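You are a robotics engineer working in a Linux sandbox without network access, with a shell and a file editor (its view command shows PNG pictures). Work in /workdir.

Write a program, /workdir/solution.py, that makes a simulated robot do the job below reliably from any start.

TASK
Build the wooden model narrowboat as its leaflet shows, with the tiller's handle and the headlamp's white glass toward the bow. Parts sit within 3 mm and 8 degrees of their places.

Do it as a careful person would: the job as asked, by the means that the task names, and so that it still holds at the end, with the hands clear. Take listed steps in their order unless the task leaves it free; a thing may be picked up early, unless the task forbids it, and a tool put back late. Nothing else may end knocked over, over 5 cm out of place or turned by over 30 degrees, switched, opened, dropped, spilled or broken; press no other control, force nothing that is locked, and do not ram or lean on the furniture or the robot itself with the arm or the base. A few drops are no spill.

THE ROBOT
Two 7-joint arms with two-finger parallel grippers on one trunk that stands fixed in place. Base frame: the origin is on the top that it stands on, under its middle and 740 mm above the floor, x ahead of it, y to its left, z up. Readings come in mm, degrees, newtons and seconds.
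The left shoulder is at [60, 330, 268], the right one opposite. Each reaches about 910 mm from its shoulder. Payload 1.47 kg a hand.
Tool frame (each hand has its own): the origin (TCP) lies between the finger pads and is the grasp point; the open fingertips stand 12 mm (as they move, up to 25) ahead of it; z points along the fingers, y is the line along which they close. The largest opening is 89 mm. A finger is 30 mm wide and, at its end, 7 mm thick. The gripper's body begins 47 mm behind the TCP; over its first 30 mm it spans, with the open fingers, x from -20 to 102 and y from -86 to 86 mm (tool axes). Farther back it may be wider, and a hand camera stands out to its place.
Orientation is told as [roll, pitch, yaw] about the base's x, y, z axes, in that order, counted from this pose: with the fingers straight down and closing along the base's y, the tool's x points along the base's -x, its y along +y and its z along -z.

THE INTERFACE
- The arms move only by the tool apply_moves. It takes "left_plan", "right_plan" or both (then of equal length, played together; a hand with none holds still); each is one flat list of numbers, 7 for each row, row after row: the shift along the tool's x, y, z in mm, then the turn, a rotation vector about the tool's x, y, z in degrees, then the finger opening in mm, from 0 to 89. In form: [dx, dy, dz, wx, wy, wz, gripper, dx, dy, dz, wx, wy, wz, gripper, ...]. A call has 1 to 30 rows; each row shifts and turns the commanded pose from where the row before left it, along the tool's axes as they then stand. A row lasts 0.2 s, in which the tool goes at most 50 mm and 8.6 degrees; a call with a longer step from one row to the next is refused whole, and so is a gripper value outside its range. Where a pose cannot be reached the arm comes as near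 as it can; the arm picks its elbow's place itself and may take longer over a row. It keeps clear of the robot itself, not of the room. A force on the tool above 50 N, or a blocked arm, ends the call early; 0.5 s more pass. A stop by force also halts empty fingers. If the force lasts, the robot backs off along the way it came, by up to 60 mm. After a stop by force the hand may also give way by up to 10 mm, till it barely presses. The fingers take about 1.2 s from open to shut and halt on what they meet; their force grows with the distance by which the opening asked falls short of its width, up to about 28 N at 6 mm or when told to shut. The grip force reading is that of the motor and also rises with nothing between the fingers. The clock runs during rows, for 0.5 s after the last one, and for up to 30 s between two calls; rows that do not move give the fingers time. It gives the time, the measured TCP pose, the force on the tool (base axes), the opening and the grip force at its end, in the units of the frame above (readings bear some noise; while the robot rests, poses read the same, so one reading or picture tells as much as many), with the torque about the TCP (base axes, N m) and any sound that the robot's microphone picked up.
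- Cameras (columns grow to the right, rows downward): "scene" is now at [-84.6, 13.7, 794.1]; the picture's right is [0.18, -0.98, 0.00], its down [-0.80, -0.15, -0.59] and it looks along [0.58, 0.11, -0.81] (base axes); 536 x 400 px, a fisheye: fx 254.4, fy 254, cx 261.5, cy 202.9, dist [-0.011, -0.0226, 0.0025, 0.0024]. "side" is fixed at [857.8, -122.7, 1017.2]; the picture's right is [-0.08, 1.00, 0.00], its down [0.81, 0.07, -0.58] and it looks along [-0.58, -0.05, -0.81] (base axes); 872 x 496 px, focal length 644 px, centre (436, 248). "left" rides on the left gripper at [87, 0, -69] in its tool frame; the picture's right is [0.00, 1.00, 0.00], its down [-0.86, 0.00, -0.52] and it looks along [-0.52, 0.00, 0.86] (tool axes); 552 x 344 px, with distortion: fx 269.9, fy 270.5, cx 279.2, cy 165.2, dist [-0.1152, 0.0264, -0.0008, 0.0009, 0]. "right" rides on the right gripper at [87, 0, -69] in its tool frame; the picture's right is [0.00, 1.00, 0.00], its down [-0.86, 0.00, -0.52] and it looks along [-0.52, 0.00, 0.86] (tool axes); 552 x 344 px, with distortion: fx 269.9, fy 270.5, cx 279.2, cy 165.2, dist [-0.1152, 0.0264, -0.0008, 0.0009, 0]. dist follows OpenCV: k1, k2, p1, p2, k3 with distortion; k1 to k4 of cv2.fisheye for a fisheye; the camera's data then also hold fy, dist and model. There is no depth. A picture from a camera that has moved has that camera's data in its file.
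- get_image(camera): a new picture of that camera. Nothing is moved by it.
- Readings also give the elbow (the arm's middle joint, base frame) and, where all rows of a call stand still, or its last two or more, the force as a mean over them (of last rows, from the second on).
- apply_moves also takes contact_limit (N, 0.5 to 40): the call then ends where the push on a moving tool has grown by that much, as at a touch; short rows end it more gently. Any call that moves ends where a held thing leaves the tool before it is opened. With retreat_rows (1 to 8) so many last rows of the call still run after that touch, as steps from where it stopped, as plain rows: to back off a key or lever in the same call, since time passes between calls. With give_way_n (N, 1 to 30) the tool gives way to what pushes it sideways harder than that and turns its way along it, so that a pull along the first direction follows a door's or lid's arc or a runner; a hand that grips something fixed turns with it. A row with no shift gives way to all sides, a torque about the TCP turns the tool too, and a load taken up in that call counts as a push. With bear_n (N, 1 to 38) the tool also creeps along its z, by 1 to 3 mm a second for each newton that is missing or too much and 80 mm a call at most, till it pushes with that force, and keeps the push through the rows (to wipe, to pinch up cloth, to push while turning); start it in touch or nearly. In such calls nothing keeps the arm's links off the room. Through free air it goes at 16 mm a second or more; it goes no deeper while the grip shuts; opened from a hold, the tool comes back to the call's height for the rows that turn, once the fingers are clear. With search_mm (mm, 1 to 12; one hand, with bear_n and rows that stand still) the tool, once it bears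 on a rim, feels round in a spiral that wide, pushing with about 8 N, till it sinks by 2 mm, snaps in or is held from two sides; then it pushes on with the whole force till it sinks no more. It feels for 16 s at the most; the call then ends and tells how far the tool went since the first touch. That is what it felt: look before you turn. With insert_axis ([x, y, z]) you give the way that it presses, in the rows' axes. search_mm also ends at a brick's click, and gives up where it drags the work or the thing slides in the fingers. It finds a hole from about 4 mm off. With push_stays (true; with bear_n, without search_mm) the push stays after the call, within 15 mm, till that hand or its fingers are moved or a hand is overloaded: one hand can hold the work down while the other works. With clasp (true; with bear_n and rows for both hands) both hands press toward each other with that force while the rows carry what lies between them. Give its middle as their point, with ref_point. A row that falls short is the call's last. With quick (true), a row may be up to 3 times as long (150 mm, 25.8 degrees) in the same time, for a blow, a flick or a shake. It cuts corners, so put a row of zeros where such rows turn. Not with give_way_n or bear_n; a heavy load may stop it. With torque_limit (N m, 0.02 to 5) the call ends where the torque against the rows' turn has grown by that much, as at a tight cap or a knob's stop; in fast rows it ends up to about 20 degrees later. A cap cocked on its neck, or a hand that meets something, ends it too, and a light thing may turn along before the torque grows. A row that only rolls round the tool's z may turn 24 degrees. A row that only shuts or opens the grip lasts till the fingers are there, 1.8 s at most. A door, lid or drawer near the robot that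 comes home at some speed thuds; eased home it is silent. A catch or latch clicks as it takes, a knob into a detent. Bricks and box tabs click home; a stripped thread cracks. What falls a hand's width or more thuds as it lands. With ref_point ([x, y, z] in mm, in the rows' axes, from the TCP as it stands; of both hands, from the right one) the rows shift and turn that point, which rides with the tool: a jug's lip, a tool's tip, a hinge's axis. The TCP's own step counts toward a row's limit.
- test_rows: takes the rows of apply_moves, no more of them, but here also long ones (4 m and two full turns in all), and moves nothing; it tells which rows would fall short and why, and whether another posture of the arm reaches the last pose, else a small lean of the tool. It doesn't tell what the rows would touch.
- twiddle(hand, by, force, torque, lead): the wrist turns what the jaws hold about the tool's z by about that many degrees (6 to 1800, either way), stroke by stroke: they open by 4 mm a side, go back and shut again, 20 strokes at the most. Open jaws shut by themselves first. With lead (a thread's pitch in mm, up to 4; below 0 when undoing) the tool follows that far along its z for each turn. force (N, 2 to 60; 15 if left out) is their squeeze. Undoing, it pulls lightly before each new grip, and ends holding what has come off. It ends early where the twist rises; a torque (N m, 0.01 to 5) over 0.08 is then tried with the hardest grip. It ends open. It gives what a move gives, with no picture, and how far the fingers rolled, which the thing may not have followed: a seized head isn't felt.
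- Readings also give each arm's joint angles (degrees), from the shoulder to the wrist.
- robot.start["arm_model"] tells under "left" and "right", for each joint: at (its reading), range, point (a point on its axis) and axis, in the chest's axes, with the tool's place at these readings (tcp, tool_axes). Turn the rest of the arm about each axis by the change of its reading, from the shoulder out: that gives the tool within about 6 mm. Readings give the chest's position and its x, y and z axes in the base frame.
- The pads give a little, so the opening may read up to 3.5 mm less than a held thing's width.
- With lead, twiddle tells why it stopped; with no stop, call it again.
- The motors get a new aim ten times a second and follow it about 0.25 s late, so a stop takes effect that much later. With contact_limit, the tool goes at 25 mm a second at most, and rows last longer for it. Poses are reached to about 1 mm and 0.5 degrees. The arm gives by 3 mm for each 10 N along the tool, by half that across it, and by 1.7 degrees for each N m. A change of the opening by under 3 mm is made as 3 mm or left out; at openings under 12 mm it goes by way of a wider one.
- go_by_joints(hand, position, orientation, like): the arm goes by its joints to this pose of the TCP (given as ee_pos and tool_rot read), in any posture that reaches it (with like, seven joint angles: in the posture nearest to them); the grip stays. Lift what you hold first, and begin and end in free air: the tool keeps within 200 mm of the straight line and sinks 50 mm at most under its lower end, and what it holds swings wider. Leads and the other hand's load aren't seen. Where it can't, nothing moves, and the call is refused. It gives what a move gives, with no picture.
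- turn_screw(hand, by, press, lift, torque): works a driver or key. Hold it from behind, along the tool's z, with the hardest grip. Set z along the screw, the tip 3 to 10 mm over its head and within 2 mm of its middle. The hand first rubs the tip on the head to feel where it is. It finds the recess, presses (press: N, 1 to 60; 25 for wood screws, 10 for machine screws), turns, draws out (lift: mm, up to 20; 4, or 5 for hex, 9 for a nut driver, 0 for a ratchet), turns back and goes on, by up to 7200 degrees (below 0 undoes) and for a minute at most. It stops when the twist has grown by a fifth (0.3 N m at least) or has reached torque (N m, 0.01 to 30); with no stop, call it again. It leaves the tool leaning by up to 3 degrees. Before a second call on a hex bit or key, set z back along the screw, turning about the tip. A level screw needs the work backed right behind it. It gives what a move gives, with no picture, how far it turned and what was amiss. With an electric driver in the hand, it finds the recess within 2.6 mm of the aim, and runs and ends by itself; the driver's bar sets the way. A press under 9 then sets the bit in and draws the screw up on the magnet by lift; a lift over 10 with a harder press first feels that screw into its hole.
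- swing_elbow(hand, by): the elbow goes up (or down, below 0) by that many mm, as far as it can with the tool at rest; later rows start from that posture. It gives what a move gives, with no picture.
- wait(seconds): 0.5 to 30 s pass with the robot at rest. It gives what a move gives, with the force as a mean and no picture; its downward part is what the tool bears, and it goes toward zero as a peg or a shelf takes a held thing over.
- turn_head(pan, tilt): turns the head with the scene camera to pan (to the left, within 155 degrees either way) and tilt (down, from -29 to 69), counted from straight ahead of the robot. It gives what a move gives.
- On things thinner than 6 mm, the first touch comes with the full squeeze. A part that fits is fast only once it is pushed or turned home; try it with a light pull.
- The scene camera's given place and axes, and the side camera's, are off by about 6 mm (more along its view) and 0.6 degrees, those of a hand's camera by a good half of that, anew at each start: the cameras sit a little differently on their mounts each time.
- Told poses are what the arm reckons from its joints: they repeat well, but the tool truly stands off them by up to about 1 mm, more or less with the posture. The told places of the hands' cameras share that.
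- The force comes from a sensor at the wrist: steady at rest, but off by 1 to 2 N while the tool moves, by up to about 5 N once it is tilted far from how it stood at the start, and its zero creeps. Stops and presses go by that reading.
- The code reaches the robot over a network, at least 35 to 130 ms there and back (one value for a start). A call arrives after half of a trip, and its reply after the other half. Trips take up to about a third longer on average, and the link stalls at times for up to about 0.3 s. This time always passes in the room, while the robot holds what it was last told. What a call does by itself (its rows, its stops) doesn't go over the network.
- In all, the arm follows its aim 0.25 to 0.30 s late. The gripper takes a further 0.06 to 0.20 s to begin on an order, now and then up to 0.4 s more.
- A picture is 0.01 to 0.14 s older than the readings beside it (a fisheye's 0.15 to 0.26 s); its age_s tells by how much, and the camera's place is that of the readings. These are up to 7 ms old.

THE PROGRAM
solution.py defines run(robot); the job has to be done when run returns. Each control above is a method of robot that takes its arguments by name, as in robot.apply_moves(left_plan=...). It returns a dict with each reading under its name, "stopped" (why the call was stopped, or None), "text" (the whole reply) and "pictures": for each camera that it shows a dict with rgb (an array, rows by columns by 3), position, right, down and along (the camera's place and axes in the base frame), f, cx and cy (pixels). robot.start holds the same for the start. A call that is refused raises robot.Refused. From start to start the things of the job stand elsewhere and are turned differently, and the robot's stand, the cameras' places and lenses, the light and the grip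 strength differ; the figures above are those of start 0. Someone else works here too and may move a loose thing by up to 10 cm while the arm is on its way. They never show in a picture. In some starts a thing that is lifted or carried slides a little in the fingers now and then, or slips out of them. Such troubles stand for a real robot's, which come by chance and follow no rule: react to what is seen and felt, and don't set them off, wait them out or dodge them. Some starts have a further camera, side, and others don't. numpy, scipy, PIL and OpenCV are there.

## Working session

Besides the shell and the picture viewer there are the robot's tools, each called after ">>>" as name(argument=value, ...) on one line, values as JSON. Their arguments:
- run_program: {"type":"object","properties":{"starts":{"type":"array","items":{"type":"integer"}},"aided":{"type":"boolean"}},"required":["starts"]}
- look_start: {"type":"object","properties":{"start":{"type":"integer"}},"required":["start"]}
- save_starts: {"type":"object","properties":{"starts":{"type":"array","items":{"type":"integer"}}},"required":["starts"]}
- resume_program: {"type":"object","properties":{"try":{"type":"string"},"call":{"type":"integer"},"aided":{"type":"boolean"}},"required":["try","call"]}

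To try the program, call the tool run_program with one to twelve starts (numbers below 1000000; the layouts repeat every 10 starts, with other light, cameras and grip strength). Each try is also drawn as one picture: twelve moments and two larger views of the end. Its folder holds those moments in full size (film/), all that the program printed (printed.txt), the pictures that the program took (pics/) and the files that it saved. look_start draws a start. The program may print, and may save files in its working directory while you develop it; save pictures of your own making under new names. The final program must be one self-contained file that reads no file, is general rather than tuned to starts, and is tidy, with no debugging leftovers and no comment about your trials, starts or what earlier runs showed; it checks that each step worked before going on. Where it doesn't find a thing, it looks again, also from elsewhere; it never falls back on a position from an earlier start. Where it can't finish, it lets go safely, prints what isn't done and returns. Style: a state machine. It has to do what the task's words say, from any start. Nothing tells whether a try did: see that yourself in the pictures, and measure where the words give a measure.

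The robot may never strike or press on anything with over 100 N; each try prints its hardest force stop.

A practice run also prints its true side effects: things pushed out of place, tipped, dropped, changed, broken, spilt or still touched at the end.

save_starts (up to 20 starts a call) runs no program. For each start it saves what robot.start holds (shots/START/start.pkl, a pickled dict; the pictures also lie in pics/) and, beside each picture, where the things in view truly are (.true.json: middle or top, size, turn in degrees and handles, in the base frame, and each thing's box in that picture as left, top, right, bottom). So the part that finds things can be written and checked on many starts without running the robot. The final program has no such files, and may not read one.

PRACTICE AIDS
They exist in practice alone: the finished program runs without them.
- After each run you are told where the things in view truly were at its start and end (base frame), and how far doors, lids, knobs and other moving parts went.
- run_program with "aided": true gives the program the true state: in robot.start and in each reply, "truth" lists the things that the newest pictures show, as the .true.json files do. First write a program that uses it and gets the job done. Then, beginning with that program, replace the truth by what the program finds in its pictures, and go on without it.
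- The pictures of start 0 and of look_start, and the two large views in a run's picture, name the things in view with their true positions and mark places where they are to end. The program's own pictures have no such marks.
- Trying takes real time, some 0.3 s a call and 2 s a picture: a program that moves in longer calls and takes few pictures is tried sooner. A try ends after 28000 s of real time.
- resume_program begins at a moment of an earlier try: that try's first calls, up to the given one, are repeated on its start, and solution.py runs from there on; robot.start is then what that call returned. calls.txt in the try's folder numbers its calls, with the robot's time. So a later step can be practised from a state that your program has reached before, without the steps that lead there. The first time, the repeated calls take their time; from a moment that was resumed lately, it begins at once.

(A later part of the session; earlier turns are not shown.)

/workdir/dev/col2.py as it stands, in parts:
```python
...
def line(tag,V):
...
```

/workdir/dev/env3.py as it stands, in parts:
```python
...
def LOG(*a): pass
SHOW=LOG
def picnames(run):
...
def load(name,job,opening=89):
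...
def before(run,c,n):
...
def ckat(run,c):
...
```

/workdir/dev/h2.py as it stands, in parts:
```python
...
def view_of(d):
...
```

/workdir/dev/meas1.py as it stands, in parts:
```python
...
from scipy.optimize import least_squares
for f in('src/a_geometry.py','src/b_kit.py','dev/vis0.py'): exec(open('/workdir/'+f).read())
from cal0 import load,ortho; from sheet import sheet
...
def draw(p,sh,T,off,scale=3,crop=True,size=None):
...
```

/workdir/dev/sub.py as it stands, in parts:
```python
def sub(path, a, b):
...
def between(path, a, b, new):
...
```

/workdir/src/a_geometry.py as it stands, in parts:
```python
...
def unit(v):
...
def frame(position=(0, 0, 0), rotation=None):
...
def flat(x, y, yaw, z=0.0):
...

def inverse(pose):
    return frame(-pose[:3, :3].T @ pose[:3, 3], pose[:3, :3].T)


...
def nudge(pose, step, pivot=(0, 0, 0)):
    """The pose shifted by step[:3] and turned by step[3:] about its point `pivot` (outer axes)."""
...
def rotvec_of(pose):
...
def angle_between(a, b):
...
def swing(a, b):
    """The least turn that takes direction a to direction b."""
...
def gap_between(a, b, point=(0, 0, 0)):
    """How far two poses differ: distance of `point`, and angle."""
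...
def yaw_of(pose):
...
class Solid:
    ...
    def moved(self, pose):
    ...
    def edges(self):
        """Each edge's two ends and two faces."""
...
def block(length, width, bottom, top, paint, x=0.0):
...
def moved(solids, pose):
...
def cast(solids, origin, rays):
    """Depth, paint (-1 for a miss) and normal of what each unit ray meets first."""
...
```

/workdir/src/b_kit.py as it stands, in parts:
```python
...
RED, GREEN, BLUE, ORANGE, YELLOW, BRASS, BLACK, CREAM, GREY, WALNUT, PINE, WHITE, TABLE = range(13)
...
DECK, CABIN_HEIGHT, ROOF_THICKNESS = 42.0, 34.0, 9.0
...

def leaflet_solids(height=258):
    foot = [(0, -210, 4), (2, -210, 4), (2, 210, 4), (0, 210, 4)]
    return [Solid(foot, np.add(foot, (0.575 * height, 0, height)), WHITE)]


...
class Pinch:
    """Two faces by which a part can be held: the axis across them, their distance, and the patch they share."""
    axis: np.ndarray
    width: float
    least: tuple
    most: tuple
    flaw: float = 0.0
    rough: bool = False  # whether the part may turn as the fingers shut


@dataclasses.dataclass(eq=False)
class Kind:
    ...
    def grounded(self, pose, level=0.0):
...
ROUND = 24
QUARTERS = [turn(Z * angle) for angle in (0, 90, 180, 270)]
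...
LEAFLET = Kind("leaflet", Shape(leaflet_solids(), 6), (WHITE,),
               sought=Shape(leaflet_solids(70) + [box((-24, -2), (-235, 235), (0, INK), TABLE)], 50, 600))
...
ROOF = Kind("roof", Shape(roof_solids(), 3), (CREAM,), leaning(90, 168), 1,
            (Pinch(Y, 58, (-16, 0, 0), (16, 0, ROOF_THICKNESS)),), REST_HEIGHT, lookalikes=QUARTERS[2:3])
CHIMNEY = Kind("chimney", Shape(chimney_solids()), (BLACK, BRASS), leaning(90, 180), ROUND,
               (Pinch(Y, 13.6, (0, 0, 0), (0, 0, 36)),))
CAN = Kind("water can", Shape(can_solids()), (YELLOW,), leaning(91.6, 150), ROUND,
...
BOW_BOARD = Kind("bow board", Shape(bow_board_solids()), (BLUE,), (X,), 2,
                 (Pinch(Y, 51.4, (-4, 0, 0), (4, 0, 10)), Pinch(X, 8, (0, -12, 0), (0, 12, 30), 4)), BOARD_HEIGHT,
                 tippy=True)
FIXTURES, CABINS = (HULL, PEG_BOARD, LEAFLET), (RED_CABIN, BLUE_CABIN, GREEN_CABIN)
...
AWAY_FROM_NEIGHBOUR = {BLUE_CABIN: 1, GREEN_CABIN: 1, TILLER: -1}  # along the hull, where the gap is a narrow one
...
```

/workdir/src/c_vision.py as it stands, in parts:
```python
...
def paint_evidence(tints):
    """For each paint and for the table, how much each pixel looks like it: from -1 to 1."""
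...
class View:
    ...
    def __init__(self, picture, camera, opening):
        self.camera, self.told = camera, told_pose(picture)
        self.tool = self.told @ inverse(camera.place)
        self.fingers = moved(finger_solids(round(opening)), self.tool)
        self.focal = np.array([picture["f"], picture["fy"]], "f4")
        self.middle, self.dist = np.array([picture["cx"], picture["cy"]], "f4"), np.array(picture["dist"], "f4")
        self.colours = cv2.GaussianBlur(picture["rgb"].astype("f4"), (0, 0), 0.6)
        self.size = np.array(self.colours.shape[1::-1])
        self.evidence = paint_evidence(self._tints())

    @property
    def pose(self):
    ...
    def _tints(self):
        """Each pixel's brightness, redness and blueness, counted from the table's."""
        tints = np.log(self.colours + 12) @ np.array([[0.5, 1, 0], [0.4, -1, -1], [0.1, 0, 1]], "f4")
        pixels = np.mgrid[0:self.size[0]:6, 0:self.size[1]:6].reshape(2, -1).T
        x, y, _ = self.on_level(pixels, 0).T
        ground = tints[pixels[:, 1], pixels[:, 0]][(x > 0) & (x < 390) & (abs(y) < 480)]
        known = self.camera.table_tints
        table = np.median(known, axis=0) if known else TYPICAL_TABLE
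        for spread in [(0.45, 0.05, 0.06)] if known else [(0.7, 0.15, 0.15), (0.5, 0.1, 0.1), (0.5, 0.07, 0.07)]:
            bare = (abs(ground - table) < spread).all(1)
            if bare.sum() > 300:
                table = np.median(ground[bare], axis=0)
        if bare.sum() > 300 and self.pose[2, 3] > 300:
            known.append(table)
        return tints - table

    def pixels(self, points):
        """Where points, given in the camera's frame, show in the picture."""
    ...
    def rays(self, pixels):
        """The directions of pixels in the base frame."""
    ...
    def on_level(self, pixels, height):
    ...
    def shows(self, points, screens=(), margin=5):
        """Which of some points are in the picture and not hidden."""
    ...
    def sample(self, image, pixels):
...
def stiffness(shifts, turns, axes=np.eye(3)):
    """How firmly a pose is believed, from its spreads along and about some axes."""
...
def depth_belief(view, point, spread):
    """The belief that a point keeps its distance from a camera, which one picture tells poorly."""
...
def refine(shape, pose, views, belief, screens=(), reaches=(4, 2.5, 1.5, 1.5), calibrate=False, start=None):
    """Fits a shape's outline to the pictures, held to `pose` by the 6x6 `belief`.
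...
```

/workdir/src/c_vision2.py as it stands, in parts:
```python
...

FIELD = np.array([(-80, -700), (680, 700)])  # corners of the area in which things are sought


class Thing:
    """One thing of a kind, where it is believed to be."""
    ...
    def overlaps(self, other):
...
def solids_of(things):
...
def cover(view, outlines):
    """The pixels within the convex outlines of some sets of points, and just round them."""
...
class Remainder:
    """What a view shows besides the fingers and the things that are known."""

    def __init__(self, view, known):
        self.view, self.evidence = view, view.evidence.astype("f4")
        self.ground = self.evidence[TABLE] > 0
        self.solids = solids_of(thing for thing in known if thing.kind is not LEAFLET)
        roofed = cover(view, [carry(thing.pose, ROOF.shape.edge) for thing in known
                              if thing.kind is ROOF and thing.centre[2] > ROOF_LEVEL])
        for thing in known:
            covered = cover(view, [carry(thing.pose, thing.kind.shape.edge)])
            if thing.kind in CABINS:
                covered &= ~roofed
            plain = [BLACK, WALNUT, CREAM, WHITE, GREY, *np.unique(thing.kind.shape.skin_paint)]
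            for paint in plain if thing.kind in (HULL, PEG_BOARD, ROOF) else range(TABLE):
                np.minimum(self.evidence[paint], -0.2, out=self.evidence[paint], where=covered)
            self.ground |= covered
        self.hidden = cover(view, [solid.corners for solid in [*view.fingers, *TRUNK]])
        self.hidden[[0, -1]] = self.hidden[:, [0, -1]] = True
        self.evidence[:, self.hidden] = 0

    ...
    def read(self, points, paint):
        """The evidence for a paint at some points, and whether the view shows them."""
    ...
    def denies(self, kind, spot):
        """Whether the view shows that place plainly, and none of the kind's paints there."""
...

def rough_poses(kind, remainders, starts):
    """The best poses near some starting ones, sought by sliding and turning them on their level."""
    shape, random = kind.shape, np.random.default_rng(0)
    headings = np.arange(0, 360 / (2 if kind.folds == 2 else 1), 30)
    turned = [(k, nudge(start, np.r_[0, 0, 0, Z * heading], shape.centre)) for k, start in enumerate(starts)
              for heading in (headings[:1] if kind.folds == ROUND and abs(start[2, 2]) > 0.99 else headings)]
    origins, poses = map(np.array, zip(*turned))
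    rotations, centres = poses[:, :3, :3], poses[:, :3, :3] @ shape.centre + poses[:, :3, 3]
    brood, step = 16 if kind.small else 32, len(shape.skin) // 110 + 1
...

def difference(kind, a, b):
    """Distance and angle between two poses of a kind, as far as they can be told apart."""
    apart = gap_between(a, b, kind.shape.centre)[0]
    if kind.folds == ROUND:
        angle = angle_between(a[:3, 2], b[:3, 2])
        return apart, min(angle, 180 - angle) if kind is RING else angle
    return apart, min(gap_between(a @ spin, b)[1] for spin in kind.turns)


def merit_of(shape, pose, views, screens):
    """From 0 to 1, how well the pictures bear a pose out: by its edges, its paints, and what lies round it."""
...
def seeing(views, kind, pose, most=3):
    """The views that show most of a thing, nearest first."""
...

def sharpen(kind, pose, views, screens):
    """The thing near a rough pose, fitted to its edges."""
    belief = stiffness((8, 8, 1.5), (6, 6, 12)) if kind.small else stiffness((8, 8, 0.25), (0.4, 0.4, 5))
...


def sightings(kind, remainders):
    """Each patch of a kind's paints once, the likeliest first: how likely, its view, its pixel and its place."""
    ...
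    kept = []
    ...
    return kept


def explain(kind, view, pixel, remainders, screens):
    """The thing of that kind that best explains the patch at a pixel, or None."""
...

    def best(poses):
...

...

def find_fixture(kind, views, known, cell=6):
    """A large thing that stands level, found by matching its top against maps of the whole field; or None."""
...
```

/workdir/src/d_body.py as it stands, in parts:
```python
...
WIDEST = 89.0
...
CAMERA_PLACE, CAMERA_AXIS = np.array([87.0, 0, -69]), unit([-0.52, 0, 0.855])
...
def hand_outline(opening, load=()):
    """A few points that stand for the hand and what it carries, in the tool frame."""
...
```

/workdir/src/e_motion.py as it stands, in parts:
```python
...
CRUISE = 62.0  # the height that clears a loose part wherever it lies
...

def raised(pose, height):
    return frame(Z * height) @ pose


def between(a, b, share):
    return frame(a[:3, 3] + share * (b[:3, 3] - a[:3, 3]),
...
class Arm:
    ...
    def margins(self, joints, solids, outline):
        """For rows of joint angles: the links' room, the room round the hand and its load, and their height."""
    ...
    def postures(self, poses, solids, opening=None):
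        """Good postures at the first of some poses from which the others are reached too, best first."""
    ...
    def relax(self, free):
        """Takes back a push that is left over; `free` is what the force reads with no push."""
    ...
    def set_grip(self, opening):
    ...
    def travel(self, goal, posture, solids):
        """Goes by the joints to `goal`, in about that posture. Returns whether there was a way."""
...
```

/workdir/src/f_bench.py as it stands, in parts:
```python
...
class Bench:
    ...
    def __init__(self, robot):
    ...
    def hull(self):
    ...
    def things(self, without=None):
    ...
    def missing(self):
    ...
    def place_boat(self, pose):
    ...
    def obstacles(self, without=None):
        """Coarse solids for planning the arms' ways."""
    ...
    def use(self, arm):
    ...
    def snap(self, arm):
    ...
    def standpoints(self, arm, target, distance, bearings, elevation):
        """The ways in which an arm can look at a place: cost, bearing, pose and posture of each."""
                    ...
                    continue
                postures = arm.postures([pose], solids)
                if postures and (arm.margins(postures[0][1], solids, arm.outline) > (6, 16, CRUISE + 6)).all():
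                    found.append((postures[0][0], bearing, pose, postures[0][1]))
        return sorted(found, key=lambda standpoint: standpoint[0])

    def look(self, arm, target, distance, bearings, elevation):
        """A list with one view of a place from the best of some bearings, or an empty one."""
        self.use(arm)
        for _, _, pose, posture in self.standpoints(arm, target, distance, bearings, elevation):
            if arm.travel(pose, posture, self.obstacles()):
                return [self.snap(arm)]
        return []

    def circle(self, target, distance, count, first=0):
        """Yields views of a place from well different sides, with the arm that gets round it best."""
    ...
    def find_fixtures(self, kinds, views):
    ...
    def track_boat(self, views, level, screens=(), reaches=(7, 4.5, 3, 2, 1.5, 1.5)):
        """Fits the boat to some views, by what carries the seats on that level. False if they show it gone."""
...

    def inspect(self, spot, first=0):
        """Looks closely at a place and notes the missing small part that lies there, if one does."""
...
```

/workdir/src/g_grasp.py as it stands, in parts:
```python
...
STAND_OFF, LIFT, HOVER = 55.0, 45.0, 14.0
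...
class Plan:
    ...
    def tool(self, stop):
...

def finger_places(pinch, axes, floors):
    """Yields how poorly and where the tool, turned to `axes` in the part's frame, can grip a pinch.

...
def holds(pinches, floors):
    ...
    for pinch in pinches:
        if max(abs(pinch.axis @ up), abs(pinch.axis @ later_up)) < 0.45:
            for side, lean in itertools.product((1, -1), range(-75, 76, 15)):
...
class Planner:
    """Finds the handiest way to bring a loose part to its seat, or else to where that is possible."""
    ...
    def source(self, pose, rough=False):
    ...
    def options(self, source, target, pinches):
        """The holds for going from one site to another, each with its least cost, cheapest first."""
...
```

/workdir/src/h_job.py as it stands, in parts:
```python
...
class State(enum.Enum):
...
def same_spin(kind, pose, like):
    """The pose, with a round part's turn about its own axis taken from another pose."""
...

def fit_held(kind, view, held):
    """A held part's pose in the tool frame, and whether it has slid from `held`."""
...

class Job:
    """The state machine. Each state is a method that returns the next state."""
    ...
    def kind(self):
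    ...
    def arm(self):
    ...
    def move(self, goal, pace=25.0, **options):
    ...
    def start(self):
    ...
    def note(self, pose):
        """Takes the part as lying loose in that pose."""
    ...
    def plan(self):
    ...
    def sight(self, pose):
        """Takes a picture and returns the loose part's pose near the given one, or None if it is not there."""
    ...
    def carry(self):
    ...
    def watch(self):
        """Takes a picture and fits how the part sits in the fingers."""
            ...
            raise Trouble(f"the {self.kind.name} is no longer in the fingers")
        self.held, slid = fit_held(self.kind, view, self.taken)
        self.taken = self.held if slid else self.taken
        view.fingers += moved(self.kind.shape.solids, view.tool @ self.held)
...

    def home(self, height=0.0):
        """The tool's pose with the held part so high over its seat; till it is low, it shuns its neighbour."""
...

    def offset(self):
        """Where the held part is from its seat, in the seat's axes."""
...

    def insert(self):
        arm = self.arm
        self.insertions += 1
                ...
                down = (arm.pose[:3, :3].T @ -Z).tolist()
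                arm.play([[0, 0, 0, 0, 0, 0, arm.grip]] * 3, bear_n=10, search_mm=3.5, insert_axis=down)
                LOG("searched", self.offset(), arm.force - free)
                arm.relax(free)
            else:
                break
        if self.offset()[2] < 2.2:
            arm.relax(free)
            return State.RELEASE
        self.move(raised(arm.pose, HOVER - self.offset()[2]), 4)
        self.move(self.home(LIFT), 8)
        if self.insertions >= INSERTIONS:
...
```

View /workdir/v/a.png

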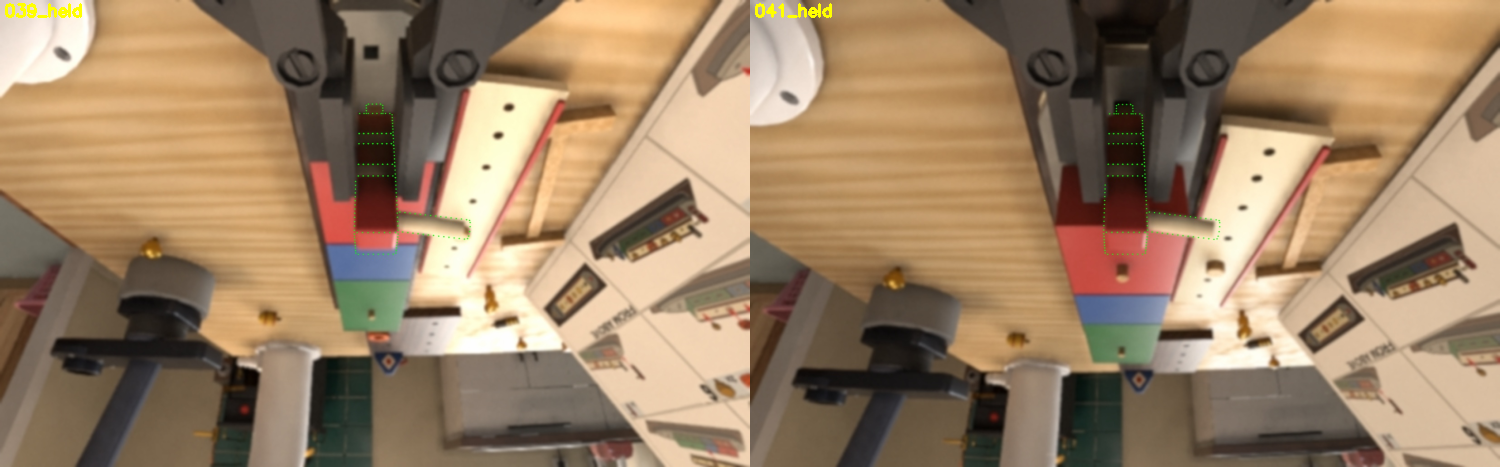

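```bash
cd /workdir && cat > dev/h4.py <<'EOF'
exec(open('/workdir/dev/env3.py').read())
ims=[]
for run,c0,(x,y,yaw) in (('021_start64',330,(389,68,-86)),('021_start66',330,(369,-33,-92))):
    j=ckat(run,c0); P=flat(x,y,yaw); names=picnames(run); C=[]
    for n in names[len(names)//2:]:
        v=load(n,j,20); pts=carry(P,[(a,b,12) for a in (-80,0,80) for b in (-30,30)])
        if v.shows(pts,solids_of(j.bench.things())[:0]).all(): C.append((np.linalg.norm(v.pose[:3,3]-P[:3,3])/unit(v.pose[:3,3]-P[:3,3])[2],v))
    for _,v in sorted(C,key=lambda p:p[0])[:2]:
        g=np.mgrid[-50:50:.3,-110:110:.3]; pts=carry(P,np.stack([g[1],g[0],0*g[0]+12],-1))
        im=np.clip(v.sample(v.colours,v.pixels(carry(inverse(v.pose),pts))),0,255).astype('u1')[:,:,::-1].copy()
        for a in range(-100,101,10): cv2.line(im,(int((a+110)/.3),0),(int((a+110)/.3),330),(255,0,0) if a%50==0 else (0,160,0),1)
        for b in range(-40,41,10): cv2.line(im,(0,int((b+50)/.3)),(730,int((b+50)/.3)),(255,0,0) if b==0 else (0,160,0),1)
        ims.append(im); print(carry(inverse(P),v.pose[:3,3]))
cv2.imwrite('/workdir/v/a.png',np.vstack([np.hstack(ims[:2]),np.hstack(ims[2:])]))
EOF
python dev/h4.py
```

```text
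[-176.44  -57.63  262.2 ]
[ 178.2  -145.33  215.98]
[ -68.48 -120.01  193.24]
[ -71.93 -120.99  221.88]
```

View /workdir/v/a.png

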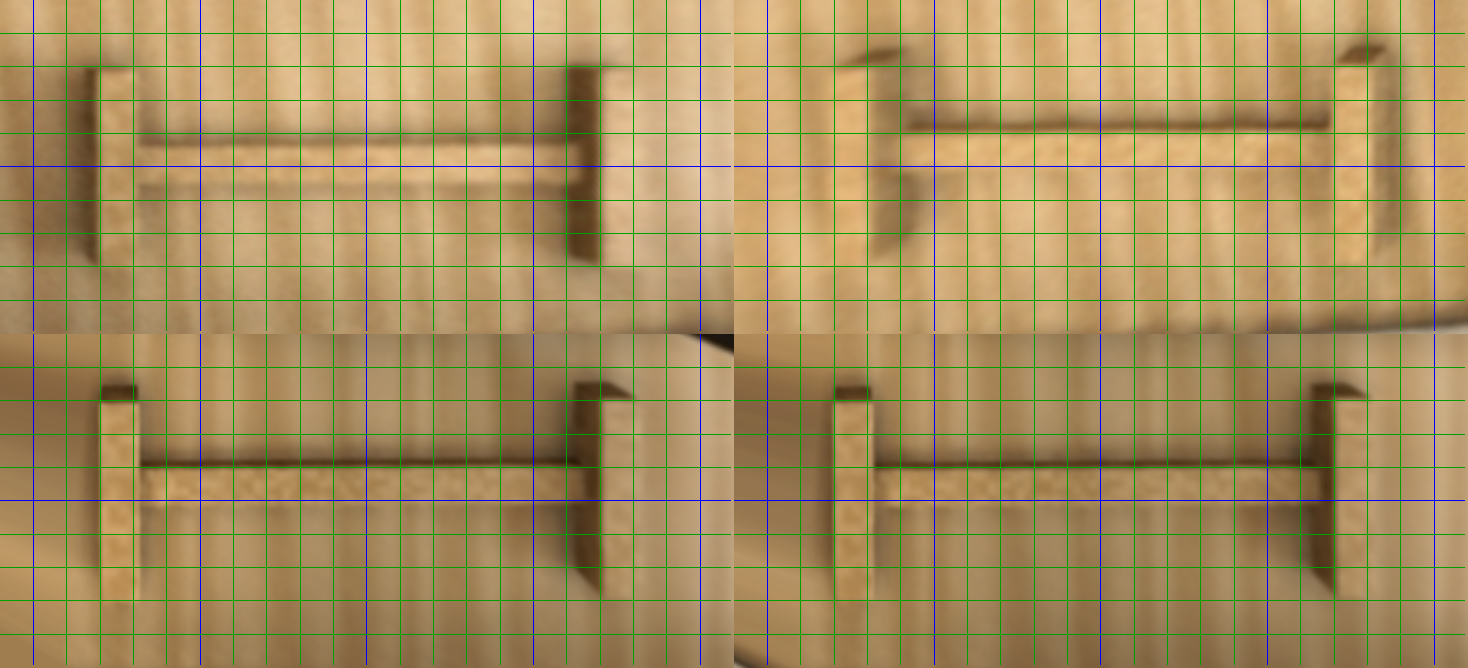

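```bash
cd /workdir && cat dev/sub.py && cp -r src dev/src_021
python - <<'EOF'
exec(open('/workdir/dev/sub.py').read())
between('h_job','def fit_held(','class Job:','''def fit_held(kind, view, held, pulls):
    """A held part's pose in the tool frame, and whether it has slid from `held`.

    One picture tells only how far it has moved across the line of sight. The rest follows from the `pulls`:
    the directions, in the tool frame, in which its weight has drawn it.
    """
    shape, centre = kind.shape, carry(held, kind.shape.centre)
    across = unit(np.cross(Y, centre - CAMERA_PLACE))
    belief = (stiffness((1.5, 1, 1.5), (0.5, 0.8, 0.5), view.tool[:3, :3])
              + depth_belief(view, carry(view.tool, centre), 0.08))

    def fitted(slide):
        pose = refine(shape, view.tool @ frame(slide) @ held, [view], belief, (), (3, 2, 1.5, 1.5)).pose
        return merit_of(shape, pose, [view], ()) - 0.01 * np.linalg.norm(slide), inverse(view.tool) @ pose

    pulls = [pull * [1, 0, 1] for pull in pulls if abs(pull @ across) > 0.35]
    slides = [0 * Z] + [pull * length for pull in pulls for length in (3, 6, 9, 12)]
    merit, pose = max(map(fitted, slides), key=lambda pair: pair[0])
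    seen = (carry(pose, shape.centre) - centre) @ across
    pull = max(pulls, key=lambda pull: pull @ across * seen, default=0 * Z)
    slid = abs(seen) > 1.1 and pull @ across * seen > 0
    pose = fitted(pull * seen / (pull @ across) if slid else 0 * Z)[1]
    LOG("held", merit, carry(pose, shape.centre) - centre, rotvec_of(pose @ inverse(held)), "slid" * int(slid))
    SHOW("held", view, [(shape, view.tool @ pose)])
    return same_spin(kind, pose, held), slid


''')
sub('h_job','''        self.held, slid = fit_held(self.kind, view, self.taken)
''','''        pulls = -self.course.tool(self.course.take)[2, :3], -view.tool[2, :3]
        self.held, slid = fit_held(self.kind, view, self.taken, pulls[angle_between(*pulls) < 20:])
''')
EOF
cat > dev/h5.py <<'EOF'
exec(open('/workdir/dev/h2.py').read().split("if __name__")[0])
R=collections.defaultdict(list); rng=np.random.default_rng(0); t0=time.time()
for i,d in enumerate(D):
    if i%2!=int(sys.argv[1]): continue
    v=view_of(d); k=K[d['kind']]; pulls=(d['g0'],-v.tool[2,:3]); pulls=pulls[int(angle_between(*pulls)<20):]; c=k.shape.centre
    p0,s0=fit_held(k,v,d['taken'],pulls); txt=''
    if s0: txt=f"[SLID {d['run'][-2:]} {carry(p0,c)-carry(d['taken'],c)} true {d['true']}]"
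    else:
        L=rng.uniform(2.5,11); p,s=fit_held(k,v,frame(-L*pulls[rng.integers(len(pulls))]*[1,0,1])@d['taken'],pulls); txt=f"{L:.0f}:{gap_between(p,p0,c)[0]:.1f}"+('' if s else '!')
    R[k.name].append(txt)
for k,r in R.items(): print(k,' '.join(r))
print(time.time()-t0)
EOF
python dev/h5.py 0 > /tmp/a.txt 2>&1 & python dev/h5.py 1 > /tmp/b.txt 2>&1; wait; cat /tmp/a.txt /tmp/b.txt
```

```text
def sub(path, a, b):
    path=path if path[0]=='/' else __import__('glob').glob(f'/workdir/src/{path}*')[0]
    t=open(path).read(); assert t.count(a)==1,(path,t.count(a),a); open(path,'w').write(t.replace(a,b))
def between(path, a, b, new):
    path=path if path[0]=='/' else __import__('glob').glob(f'/workdir/src/{path}*')[0]
    t=open(path).read(); i=t.index(a); j=t.index(b,i); open(path,'w').write(t[:i]+new+t[j:])
red cabin 8:0.0 5:0.1 7:0.1 6:0.2 4:0.3 3:0.1 8:0.0 4:0.1 7:0.2 10:0.1 3:0.0
blue cabin 3:0.1 5:0.0 9:0.2 10:0.1 11:0.1 7:0.0 9:0.0
green cabin 3:0.0 6:0.1 3:0.4 7:0.1 9:0.0 5:0.1 6:0.0 9:0.0 6:0.0 10:0.1
roof 9:0.4 10:0.4 4:0.0 5:0.3 7:0.0 10:0.2 3:0.0 8:0.3 11:0.4 3:0.0
chimney 8:0.3 8:0.3 10:0.0 3:0.2 10:0.1 10:0.7
water can 7:0.2 8:0.2 6:0.2 5:0.0 11:0.2 11:10.9
life ring 10:0.0 6:0.2 7:0.1 6:6.7! 9:9.5! 4:4.8! 3:2.7! 7:0.3 4:3.8!
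vent 9:0.1 3:0.0 11:0.0 11:0.5 5:5.1! 8:7.5! 6:0.3 4:0.1 6:0.1 8:0.1 11:0.1 10:9.8!
tiller 10:0.0 9:8.1! 8:0.0 5:5.3! 10:0.9 3:3.2! 11:10.5! [SLID 65 [0.02 0.24 1.7 ] true [-3.65  0.92  6.11]] 9:0.0 9:9.7
headlamp 4:0.2 8:0.1 4:4.3! 7:0.2 6:0.1 9:0.1 4:4.4!
bow board 10:0.3 8:8.3! 8:0.5 5:0.5 9:8.9! 9:0.7
46.61741328239441
red cabin 8:0.0 10:0.1 7:0.1 6:0.2 8:0.0 3:0.0 8:0.0 9:0.1 7:0.2 10:0.1
blue cabin 5:0.0 5:0.0 4:0.2 10:0.1 4:0.1 7:0.0 3:0.1
green cabin 3:0.0 3:0.0 6:0.4 9:0.0 7:0.1 9:0.0 11:0.2 6:0.0 9:0.0 9:0.0 10:0.1
roof 9:0.3 3:0.0 4:0.1 5:0.3 5:0.4 10:0.2 3:0.0 6:0.0 11:0.4
chimney 10:0.3 8:0.3 7:0.1 3:0.1 8:0.1 3:0.5
water can 9:0.1 8:0.4 10:0.3 5:0.0 6:0.1 10:0.0
life ring 7:0.0 6:0.3 6:0.2 6:6.0! 9:9.3! 4:4.7! 3:2.8! 11:0.1 11:10.7!
vent 10:0.0 9:0.0 11:0.0 11:0.5 7:7.2! 5:5.1! 6:0.1 4:0.1 7:0.1 6:0.1 4:0.0 11:10.5!
tiller 3:0.1 3:0.1 8:4.6 8:7.6! 6:0.6 3:3.2! 8:7.8! [SLID 65 [-0.01  0.36  1.77] true [-3.05  0.9   5.62]] 9:0.0 10:10.3
headlamp 9:0.2 8:0.1 10:10.1! 7:0.2 11:0.2 9:0.0 7:6.6!
bow board 4:0.4 8:8.5! 4:0.4 5:0.6 6:6.6! 4:0.6
46.68095636367798
```

```bash
cd /workdir && python - <<'EOF'
exec(open('/workdir/dev/sub.py').read())
sub('h_job','if abs(pull @ across) > 0.35]','if abs(pull @ across) > 0.25]')
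between('h_job','    def home(self, height=0.0):','    def offset(self):','''    def seat(self):
        """The held part's seat, turned as the part is."""
        part = self.arm.pose @ self.held
        seat = min(self.bench.seat(self.step) @ QUARTERS, key=lambda seat: gap_between(seat, part)[1])
        return same_spin(self.kind, seat, part)

    def home(self, height=0.0):
        """The tool's pose with the held part so high over its seat; till it is low, it shuns its neighbour."""
        shun = self.bench.hull.pose[:3, 0] * AWAY_FROM_NEIGHBOUR.get(self.kind, 0) * (3.0 if height >= HOVER else 0.2)
        return frame(shun + Z * height) @ self.seat() @ inverse(self.held)

''')
sub('h_job','''    def insert(self):
''','''    def looks_home(self):
        """Whether the held part, which sinks no further, is seen in line with its seat: it may have slid unseen."""
        self.views, centre = [], self.kind.shape.centre
        self.watch()
        self.track_boat()
        part = self.arm.pose @ self.held
        sight = unit(carry(part, centre) - self.views[0].pose[:3, 3])
        sunk = frame(-sight * self.offset()[2] / min(sight[2], -0.3)) @ part
        apart, askew = gap_between(sunk, self.seat(), centre)
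        LOG("looks home", self.offset(), apart, askew)
        if apart > 1.8 or askew > 5:
            return False
        self.held = inverse(self.arm.pose) @ sunk
        return True

    def insert(self):
''')
sub('h_job','bear_n=10, search_mm=3.5, insert_axis=down)','bear_n=10, search_mm=2.5 + self.insertions,\n                         insert_axis=down)')
sub('h_job','''        if self.offset()[2] < 2.2:
            arm.relax(free)
            return State.RELEASE
''','''        arm.relax(free)
        if self.offset()[2] < 2.2 or (self.offset()[2] < 5.5 and self.looks_home()):
            return State.RELEASE
''')
sub('h_job',"        self.move(raised(arm.pose, HOVER - self.offset()[2]), 4)\n","        self.move(raised(arm.pose, HOVER), 4)\n")
# the rest's shape
sub('b_kit','''def leaflet_solids(''','''def roof_rest_solids():
    return [block(12, 60, 0, REST_HEIGHT, PINE, x) for x in (-75, 75)] + [block(138, 12, 0, 4, PINE)]


def leaflet_solids(''')
# boss pinch
sub('b_kit','''    rough: bool = False  # whether the part may turn as the fingers shut
''','''    rough: bool = False  # whether the part may turn as the fingers shut
    ledges: tuple = ()  # the part's own planes that the fingertips have to stay above: direction and level
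''')
sub('b_kit','''            (Pinch(Y, 58, (-16, 0, 0), (16, 0, ROOF_THICKNESS)),), REST_HEIGHT, lookalikes=QUARTERS[2:3])''',
'''            (Pinch(Y, 58, (-16, 0, 0), (16, 0, ROOF_THICKNESS)),
             Pinch(X, 16, (27.5, 0, ROOF_THICKNESS), (27.5, 0, 17), 4, ledges=((Z, ROOF_THICKNESS),))),
            REST_HEIGHT, lookalikes=QUARTERS[2:3])''')
sub('g_grasp','finger_places(pinch, axes, floors):\n                        yield','finger_places(pinch, axes, floors + pinch.ledges):\n                        yield')
sub('g_grasp','if max(abs(pinch.axis @ up), abs(pinch.axis @ later_up)) < 0.45:','if abs(pinch.axis @ up) < 0.75 and abs(pinch.axis @ later_up) < 0.45:')

between('c_vision2','def rough_poses(','def difference(','''def rough_poses(kind, remainders, starts, tumbled):
    """The best poses near some starting ones, sought by sliding and turning them: on their level, or any way."""
    shape, random = kind.shape, np.random.default_rng(0)
    headings = np.arange(0, 360 / (2 if kind.folds == 2 else 1), 30)
    turned = [(k, nudge(start, np.r_[0, 0, 0, Z * heading], shape.centre)) for k, start in enumerate(starts)
              for heading in (headings[:1] if kind.folds == ROUND and abs(start[2, 2]) > 0.99 else headings)]
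    origins, poses = map(np.array, zip(*turned))
    rotations, centres = poses[:, :3, :3], poses[:, :3, :3] @ shape.centre + poses[:, :3, 3]
    brood, step = 16 if kind.small and not tumbled else 32, len(shape.skin) // 110 + 1
    stride = min(shape.radius, 80) / 3 if tumbled else shape.radius / 3
    spread = np.array([stride, stride, 0.6 * stride * tumbled, 14 * tumbled, 14 * tumbled, 14])
    for size in np.geomspace(1, 0.08, 12 if tumbled else 7):
        steps = random.normal(0, size, (len(centres), brood, 6)) * spread
        steps *= random.uniform(0.3 - 0.3 * tumbled, 1.3, steps.shape) * (np.arange(brood) > 0)[:, None]
        spins = Rotation.from_rotvec(steps[..., 3:].reshape(-1, 3), degrees=True).as_matrix().reshape(-1, brood, 3, 3)
        tried, middles = spins @ rotations[:, None], centres[:, None] + steps[..., :3]
        middles[..., 2] = np.maximum(middles[..., 2], (tried[..., 2, :] @ (shape.centre - shape.corners).T).max(-1))
        places = (middles - tried @ shape.centre).reshape(-1, 3)
        scores = sum(part.score(shape, tried.reshape(-1, 3, 3), places, step if size > 0.3 else 1)
                     for part in remainders).reshape(-1, brood)
        rows = np.argsort(-scores.max(1))
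        leaders = np.sort(np.unique(origins[rows], return_index=True)[1])
        rows = np.r_[rows[leaders], np.delete(rows, leaders)][:max(16, int(0.75 * len(rows)))]
        best = rows, scores[rows].argmax(1)
        origins, rotations, centres, scores = origins[rows], tried[best], middles[best], scores[best]
    kept = []
    for origin, rotation, centre, score in zip(origins, rotations, centres, scores):
        pose = frame(centre - rotation @ shape.centre, rotation)
        if score > max(0, 0.65 * scores[0]) and all(
                (origin != k and not tumbled) or difference(kind, pose, other)[1] > 24 for k, other in kept):
            kept.append((origin, pose))
    return [pose for _, pose in kept[:len(starts) + (4 if kind.small else 1)]]


''')
between('c_vision2','def sharpen(','def sightings(','''def sharpen(kind, pose, views, screens, tumbled=False):
    """The thing near a rough pose, fitted to its edges."""
    lift, tilt = (5, 8) if tumbled else (1.5, 6) if kind.small else (0.25, 0.4)
    belief = stiffness((8, 8, lift), (tilt, tilt, 12 if kind.small else 5))
    pose = refine(kind.shape, pose, views, belief, screens, (8, 5, 3, 2, 1.5)).pose
    return Thing(kind, pose, merit_of(kind.shape, pose, views, screens))


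''')
between('c_vision2','def explain(','def find_fixture(','''def explain(kind, view, pixel, remainders, screens, tumbled):
    """The thing of that kind that best explains the patch at a pixel, or None."""
    eye, ray = view.pose[:3, 3], view.rays(pixel)[0]
    rests = kind.rests + ([frame(Z * kind.perch)] if kind.perch else [])
    depth, _, normal = cast(screens, eye, ray[None])
    level = (eye + depth[0] * ray)[2] if normal[0, 2] > 0.9 else 0
    if tumbled:
        downs = [down for down in itertools.product((-1, 0, 1), repeat=3) if 0 < np.abs(down).sum() < 3
                 and (kind.folds == 1 or down[1] >= 0) and (kind.folds != ROUND or down[0] == 0)]
        rests = [kind.grounded(swing(down, -Z), level) for down in downs]
    elif level:
        rests += [raised(rest, level) for rest in [*kind.rests, np.eye(4)]]
    centres = [carry(rest, kind.shape.centre) for rest in rests]
    starts = [frame(view.on_level(pixel, centre[2])[0] - centre) @ rest for rest, centre in zip(rests, centres)]
    views = [part.view for part in remainders]
    near = views if tumbled else [view] + seeing(views, kind, starts[0])

    def best(poses):
        return max((sharpen(kind, pose, seeing(views, kind, pose) or [view], screens, tumbled) for pose in poses),
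                   key=lambda thing: thing.merit, default=None)

    thing = best(rough_poses(kind, [part for part in remainders if part.view in near], starts, tumbled)[:10])
    other = thing and best(thing.pose @ spin for spin in kind.lookalikes)
    return other if other and other.merit > thing.merit else thing


def discover(kinds, views, known, near=None, tumbled=False):
    """The things of some kinds that the views show besides those known; each patch goes to the kind it fits best.

    They are sought lying on one of their sides or, if `tumbled`, leaning any way.
    """
    remainders, screens, offers = [Remainder(view, known) for view in views], solids_of(known), []
    for kind in kinds:
        places = [place for place in sightings(kind, remainders)
                  if near is None or np.linalg.norm((place[3] - near)[:2]) < 20 + kind.shape.radius + 30 * tumbled]
        for _, view, pixel, _ in places[:4]:
            thing = explain(kind, view, pixel, remainders, screens, tumbled)
            if thing and thing.merit > 0.3:
                offers.append(thing)
                if thing.merit > CERTAIN and not kind.small:
                    break
    found = []
    for thing in sorted(offers, key=lambda offer: -offer.merit):
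        wanted = sum(other.kind is thing.kind for other in found) < thing.kind.count
        if wanted and not any(thing.overlaps(other) for other in found + known):
            found.append(thing)
    return found


''')
sub('c_vision2','''are sought

''','''are sought
CERTAIN = 0.66  # a merit that needs no second look

''')
sub('e_motion','''def raised(pose, height):
    return frame(Z * height) @ pose


''','')
sub('a_geometry','''def inverse(pose):''','''def raised(pose, height):
    return frame(Z * height) @ pose


def inverse(pose):''')
EOF
grep -h "plan .*\(cabin\|roof\)" runs/02*/log.txt | grep -o "plan [a-z ]*@.*m[0-9.]*" | sed 's/@.*t/ /' | tr '\n' ' ' | sed 's/plan //g; s/ cabin//g'; grep -h inspect runs/02*/log.txt | grep -o "(.*" | sed 's/@[^t]*t/ /' | tr '\n' ' '
```

```text
red 0m0.85 blue 1m0.93 blue 1m0.93 green 1m0.78 roof 0m0.84 red 0m0.87 red 164m0.52 red 0m0.86 blue 0m0.88 green 1m0.91 roof 0m0.81 red 0m0.90 blue 0m0.96 green 0m0.87 green 0m0.96 roof 0m0.81 red 0m0.73 blue 0m0.76 green 0m0.75 roof 0m0.79 red 0m0.90 blue 0m0.93 green 1m0.92 roof 0m0.81 red 0m0.93 red 0m0.81 blue 0m0.90 green 1m0.94 green 1m0.92 green 0m0.90 roof 0m0.70 roof 0m0.84 red 0m0.90 blue 1m0.96 blue 0m0.95 green 1m0.87 roof 0m0.80 (headlamp 0m0.85) (life ring 2m0.76) () (vent 0m0.95) (water can 91m0.65) (tiller 90m0.75) (vent 1m0.92) (chimney 89m0.72) () (bow board 1m0.76) (water can 91m0.76) (vent 2m0.95) (bow board 0m0.90) (life ring 19m0.52) (vent 0m0.86) (tiller 89m0.71) (headlamp 1m0.75) (chimney 89m0.58) (life ring 0m0.69) (water can 90m0.61) (vent 1m0.93) (vent 6m0.85) (bow board 1m0.76) (life ring 5m0.69) (tiller 90m0.82) (headlamp 0m0.85) (chimney 88m0.85) (vent 1m0.89) (life ring 1m0.82) (water can 89m0.75) (headlamp 1m0.82) (bow board 0m0.75) (tiller 90m0.80) (vent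 0m0.94) (chimney 89m0.83) (tiller 90m0.74) (vent 1m0.88) (vent 2m0.93) (life ring 1m0.74) (bow board 0m0.90) (headlamp 0m0.76) (tiller 89m0.78) (chimney 89m0.81) (water can 91m0.65) (vent 1m0.91) (water can 92m0.73) (bow board 0m0.76) (life ring 0m0.66) (vent 1m0.97) (tiller 90m0.78) (headlamp 0m0.81) (chimney 88m0.69) (tiller 0m0.62) (tiller 0m0.49) (bow board 88m0.75) (tiller 90m0.73) (vent 2m0.94) (life ring 47m0.89) (bow board 0m0.69) (headlamp 1m0.85) (vent 2m0.94) (water can 90m0.72) (chimney 90m0.78) 
```

```bash
cd /workdir && python - <<'EOF'
exec(open('/workdir/dev/sub.py').read())
between('c_vision2','    def __init__(self, view, known):','        self.hidden = cover(','''    def __init__(self, view, known):
        self.view, self.evidence = view, view.evidence.astype("f4")
        self.solids = solids_of(thing for thing in known if thing.kind is not LEAFLET)
        large = [thing for thing in known if not thing.kind.small and thing.kind is not LEAFLET]
        expected = cast(solids_of(large), view.pose[:3, 3], view.rays(view.grid))[1].reshape(view.grid.shape[:2])
        covers = [(cover(view, [carry(thing.pose, thing.kind.shape.edge) for thing in known if thing not in large]), ())]
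        for paint, others in STANDING_OUT.items():
            mask = cv2.resize((expected == paint).astype(np.uint8), view.size, interpolation=cv2.INTER_NEAREST)
            covers.append((cv2.dilate(mask, np.ones((6, 6))) > 0, others))
        self.ground = self.evidence[TABLE] > 0
        for covered, others in covers:
            for paint in set(range(TABLE)) - set(others):
                np.minimum(self.evidence[paint], -0.2, out=self.evidence[paint], where=covered)
            self.ground |= covered
''')
sub('c_vision2','''second look
''','''second look
COLOURS = (RED, GREEN, BLUE, ORANGE, YELLOW, BRASS)
# For each paint of the large things, the paints that cannot be mistaken for it.
STANDING_OUT = {RED: (CREAM, GREEN, BLUE), GREEN: (CREAM, RED, BLUE), BLUE: (CREAM, RED, GREEN), PINE: (),
                CREAM: (*COLOURS, BLACK), BLACK: (*COLOURS, CREAM), GREY: COLOURS, WALNUT: COLOURS}
''')
sub('c_vision.py','''        self.evidence = paint_evidence(self._tints())
''','''        self.grid = np.mgrid[0:self.size[0]:2, 0:self.size[1]:2].T + 0.5  # the middles of blocks of four pixels
        self.evidence = paint_evidence(self._tints())
''')
sub('c_vision.py','''        pixels = np.mgrid[0:self.size[0]:6, 0:self.size[1]:6].reshape(2, -1).T
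''','''        pixels = self.grid[::3, ::3].reshape(-1, 2).astype(int)
''')
t=open('/workdir/src/f_bench.py').read(); i=t.index('    def inspect(self')
open('/workdir/src/f_bench.py','w').write(t[:i]+'''    def note(self, thing):
        """Takes a part as lying loose; where the roof is first seen, its rest is under it."""
        self.loose.append(thing)
        if thing.kind is ROOF and not self.holders:
            self.holders = moved(roof_rest_solids(), flat(*thing.centre[:2], yaw_of(thing.pose)))

    def inspect(self, spot, likely):
        """Looks closely at a place and notes the missing part that lies there, if one does."""
        kinds, views = [kind for kind in self.missing() if kind.small] if likely.small else [likely], []
        for view in self.circle(spot, 175 if likely.small else 170 + likely.shape.radius / 2, 3):
            views.append(view)
            remainder = Remainder(view, self.things())
            if len(views) == 1 and likely.small and all(remainder.denies(kind, spot) for kind in kinds):
                return
        thing = identify(kinds, views, self.things(), spot) if views else None
        LOG("inspect", spot, likely, len(views), thing)
        if thing:
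            self.note(thing)

    def take_stock(self, views, visits=14):
        """Notes the missing parts that some views from afar show, going close to each small or doubtful one."""
        self.find_fixtures(FIXTURES, views)
        guesses, visited = [], []
        for thing in discover([kind for kind in self.missing() if not kind.small], views, self.things()):
            if thing.merit > CERTAIN:
                self.note(thing)
            else:
                guesses.append((2 + thing.merit, thing.centre, thing.kind))
        while len(visited) < visits and self.missing():
            remainders, here = [Remainder(view, self.things()) for view in views], self.active.pose[:3, 3]
            spots = guesses + [(fit - (kind in (CHIMNEY, ROOF)) - (spot[0] > 570), spot, kind)
                               for kind in self.missing() for fit, _, _, spot in sightings(kind, remainders)]
            spots = [(fit - np.linalg.norm(spot - here) / 1500, spot, kind) for fit, spot, kind in spots
                     if kind in self.missing() and all(
                         np.linalg.norm(spot - other) > max(25, kind.shape.radius / 2) for other, sought in visited
                         if sought is kind or (sought.small and kind.small))]
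            if not spots:
                break
            visited.append(max(spots, key=lambda spot: spot[0])[1:])
            self.inspect(*visited[-1])
''')
sub('c_vision2','''def find_fixture(''','''def identify(kinds, views, known, spot):
    """The thing of one of some kinds that close views show at a place, however it lies; or None."""
    found = discover(kinds, views, known, spot)[:1]
    merit = max([thing.merit for thing in found] + [0.4])
    if merit < 0.85 and (len(kinds) <= 2 or (found and merit < CERTAIN)):
        leaning = discover(kinds if len(kinds) <= 2 else [found[0].kind], views, known, spot, tumbled=True)
        found = [thing for thing in leaning if thing.merit > merit + 0.05] + found
    return next((thing for thing in found if thing.merit > 0.4), None)


def find_fixture(''')
EOF
cat dev/rp.py; cat > dev/h3.py <<'EOF'
exec(open('/workdir/dev/env3.py').read())
run='021_start65'; j=ckat(run,409); B=j.bench; B.loose=[t for t in B.loose if t.kind is not ROOF]
V=[load(n,j) for n in before(run,409,2)]
t0=time.time(); R=Remainder(V[0],B.things()); print(time.time()-t0)
t0=time.time(); print([(t.centre,t.merit) for t in discover([ROOF],V,B.things())],time.time()-t0)
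t0=time.time(); t=identify([ROOF],V,B.things(),np.array([327,128,12.])); print(t.centre,angle_between(t.pose[:3,2],Z),t.merit,time.time()-t0)
cv2.imwrite('/workdir/v/a.png',np.hstack([cv2.resize(draw(v,[(t.kind.shape,t.pose)],2,False),None,fx=.7,fy=.7,interpolation=cv2.INTER_AREA) for v in V]))
B.holders=moved(roof_rest_solids(),flat(379,137,-87)); B.loose.append(t); t0=time.time(); p=Planner(B,t,B.seat(3),[]).plan(); print(p and (p.cost,p.inserted,p.hold.pinch.width,p.arm.hand),time.time()-t0)
EOF
python dev/h3.py
```

```text
"""rp.py RUN:CALL:KIND:X,Y ... replays an inspection"""
exec(open('/workdir/dev/env3.py').read())
rows=[]; _sh=sharpen
def sharpen(kind,pose,views,screens):
    t=_sh(kind,pose,views,screens); print(f'   {kind.name} from z{carry(pose,kind.shape.centre)[2]:.0f} t{angle_between(pose[:3,2],Z):.0f} -> {t.centre.round(1)} t{angle_between(t.pose[:3,2],Z):.0f} y{yaw_of(t.pose):.0f} m{t.merit:.2f}'); return t
for arg in sys.argv[1:]:
    run,c,name,xy=arg.split(':'); J=ckat(run,int(c)); B=J.bench; kind=next(k for k in PARTS if name in k.name); spot=np.array([*map(float,xy.split(',')),12])
    V=[load(n,J) for n in before(run,int(c),int(os.environ.get('N',3)))]; known=[t for t in B.things() if t.kind is not kind or np.linalg.norm(t.centre-spot)>60]
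    print(arg,[(round(f,2),s.round()) for f,_,_,s in sightings(kind,[Remainder(v,known) for v in V])])
    found=discover([kind],V,known,spot); rows.append(show(V[-3:],found or [Thing(kind,frame(spot))]))
cv2.imwrite('v/a.png',np.vstack(rows))
0.12022233009338379
[(array([326.93, 127.87,  20.21]), np.float64(0.4180764233868776))] 1.7170062065124512
[326.45 127.8   15.36] 6.642930881064581 0.6272831202105562 3.616602897644043
(np.float64(77.51148052139978), np.True_, 16, 'left') 0.6442625522613525
```

View /workdir/v/a.png

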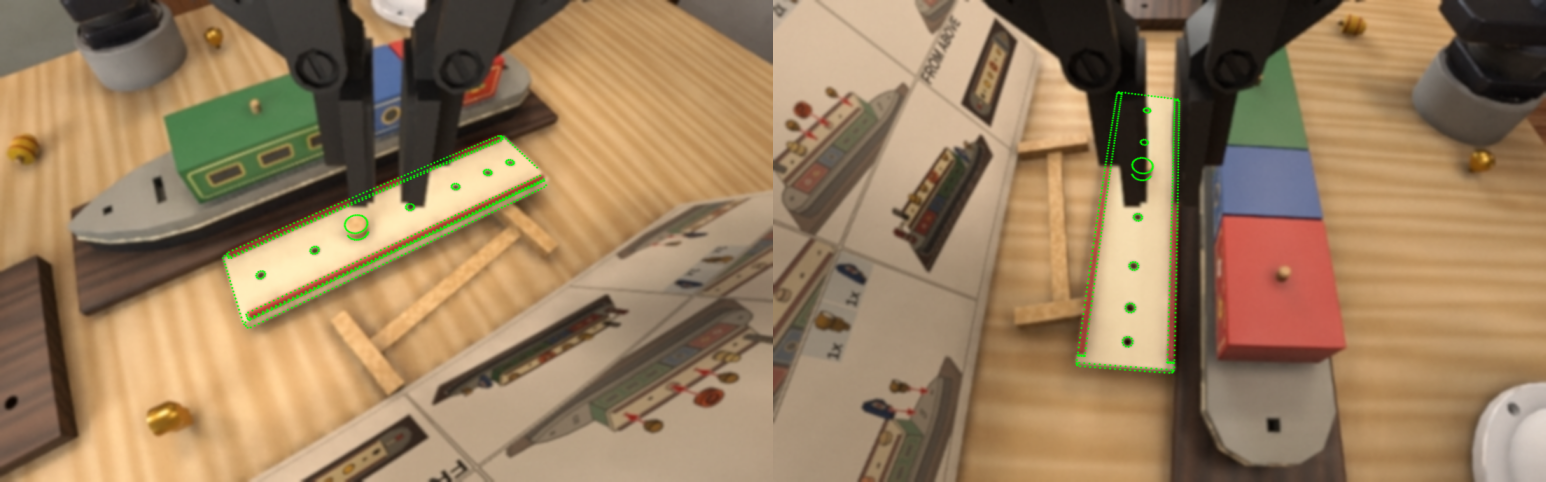

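```bash
cd /workdir && python - <<'EOF'
exec(open('/workdir/dev/sub.py').read())
sub('f_bench','''                postures = arm.postures([pose], solids)
                if postures and (arm.margins(postures[0][1], solids, arm.outline) > (6, 16, CRUISE + 6)).all():
''','''                postures = arm.postures([pose], solids, WIDEST)
                if postures and (arm.margins(postures[0][1], solids, hand_outline(WIDEST)) > (6, 16, CRUISE + 6)).all():
''')
sub('f_bench','''    def look(self, arm, target, distance, bearings, elevation):
        """A list with one view of a place from the best of some bearings, or an empty one."""
        self.use(arm)
        for _, _, pose, posture in self.standpoints(arm, target, distance, bearings, elevation):
            if arm.travel(pose, posture, self.obstacles()):
                return [self.snap(arm)]
        return []
''','''    def view_from(self, arm, pose, posture):
        """The view from a standpoint with the fingers wide open, or None if there is no way to it."""
        self.use(arm)
        if not arm.travel(pose, posture, self.obstacles()):
            return None
        if arm.grip < WIDEST:
            arm.set_grip(WIDEST)
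        return self.snap(arm)

    def look(self, arm, target, distance, bearings, elevation):
        """A list with one view of a place from the best of some bearings, or an empty one."""
        for _, _, pose, posture in self.standpoints(arm, target, distance, bearings, elevation):
            if view := self.view_from(arm, pose, posture):
                return [view]
        return []
''')
sub('f_bench','''                self.use(arm)
                if left and arm.travel(pose, posture, self.obstacles()):
                    left -= 1
                    yield self.snap(arm)
''','''                if left and (view := self.view_from(arm, pose, posture)):
                    left -= 1
                    yield view
''')
EOF
cat > dev/h6.py <<'EOF'
exec(open('/workdir/dev/env3.py').read())
j=ckat('021_start65',667); B=j.bench; t=[t for t in B.loose if t.kind is BOW_BOARD][0]; B.loose=[u for u in B.loose if u.kind is not ROOF]
for seated in ([0,1,2,3,4,5,6,7,8,9,10],[0,1,2,3,4,5,6,7,8,9]):
  B.seated=set(seated); B.place_boat(B.hull.pose)
  P=Planner(B,t,B.seat(11),[]); src=P.source(P.pose)
  for least,h in P.options(src,P.seat,BOW_BOARD.pinches)[:14]:
    T=P.pose@h.tool; a=src.judge(0,h); b=[P.seat.judge(k,h) for k in (0,1)]
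    print(f'{least:.0f} flaw {h.flaw:.0f} w{h.pinch.width} lean {angle_between(T[:3,2],-Z):.0f}/{angle_between(h.tool[:3,2],-Z):.0f} camup {T[2,0]:.1f}/{h.tool[2,0]:.1f}',h.tool[:3,3],a and round(a[0].cost),[x and round(x[0].cost) for x in b])
  print()
EOF
python dev/h6.py
```

```text
65 flaw 37 w51.4 lean 0/90 camup 0.0/1.0 [-19.4   0.   17. ] None [None, None]

65 flaw 37 w51.4 lean 0/90 camup 0.0/1.0 [-19.4   0.   17. ] None [None, None]
```

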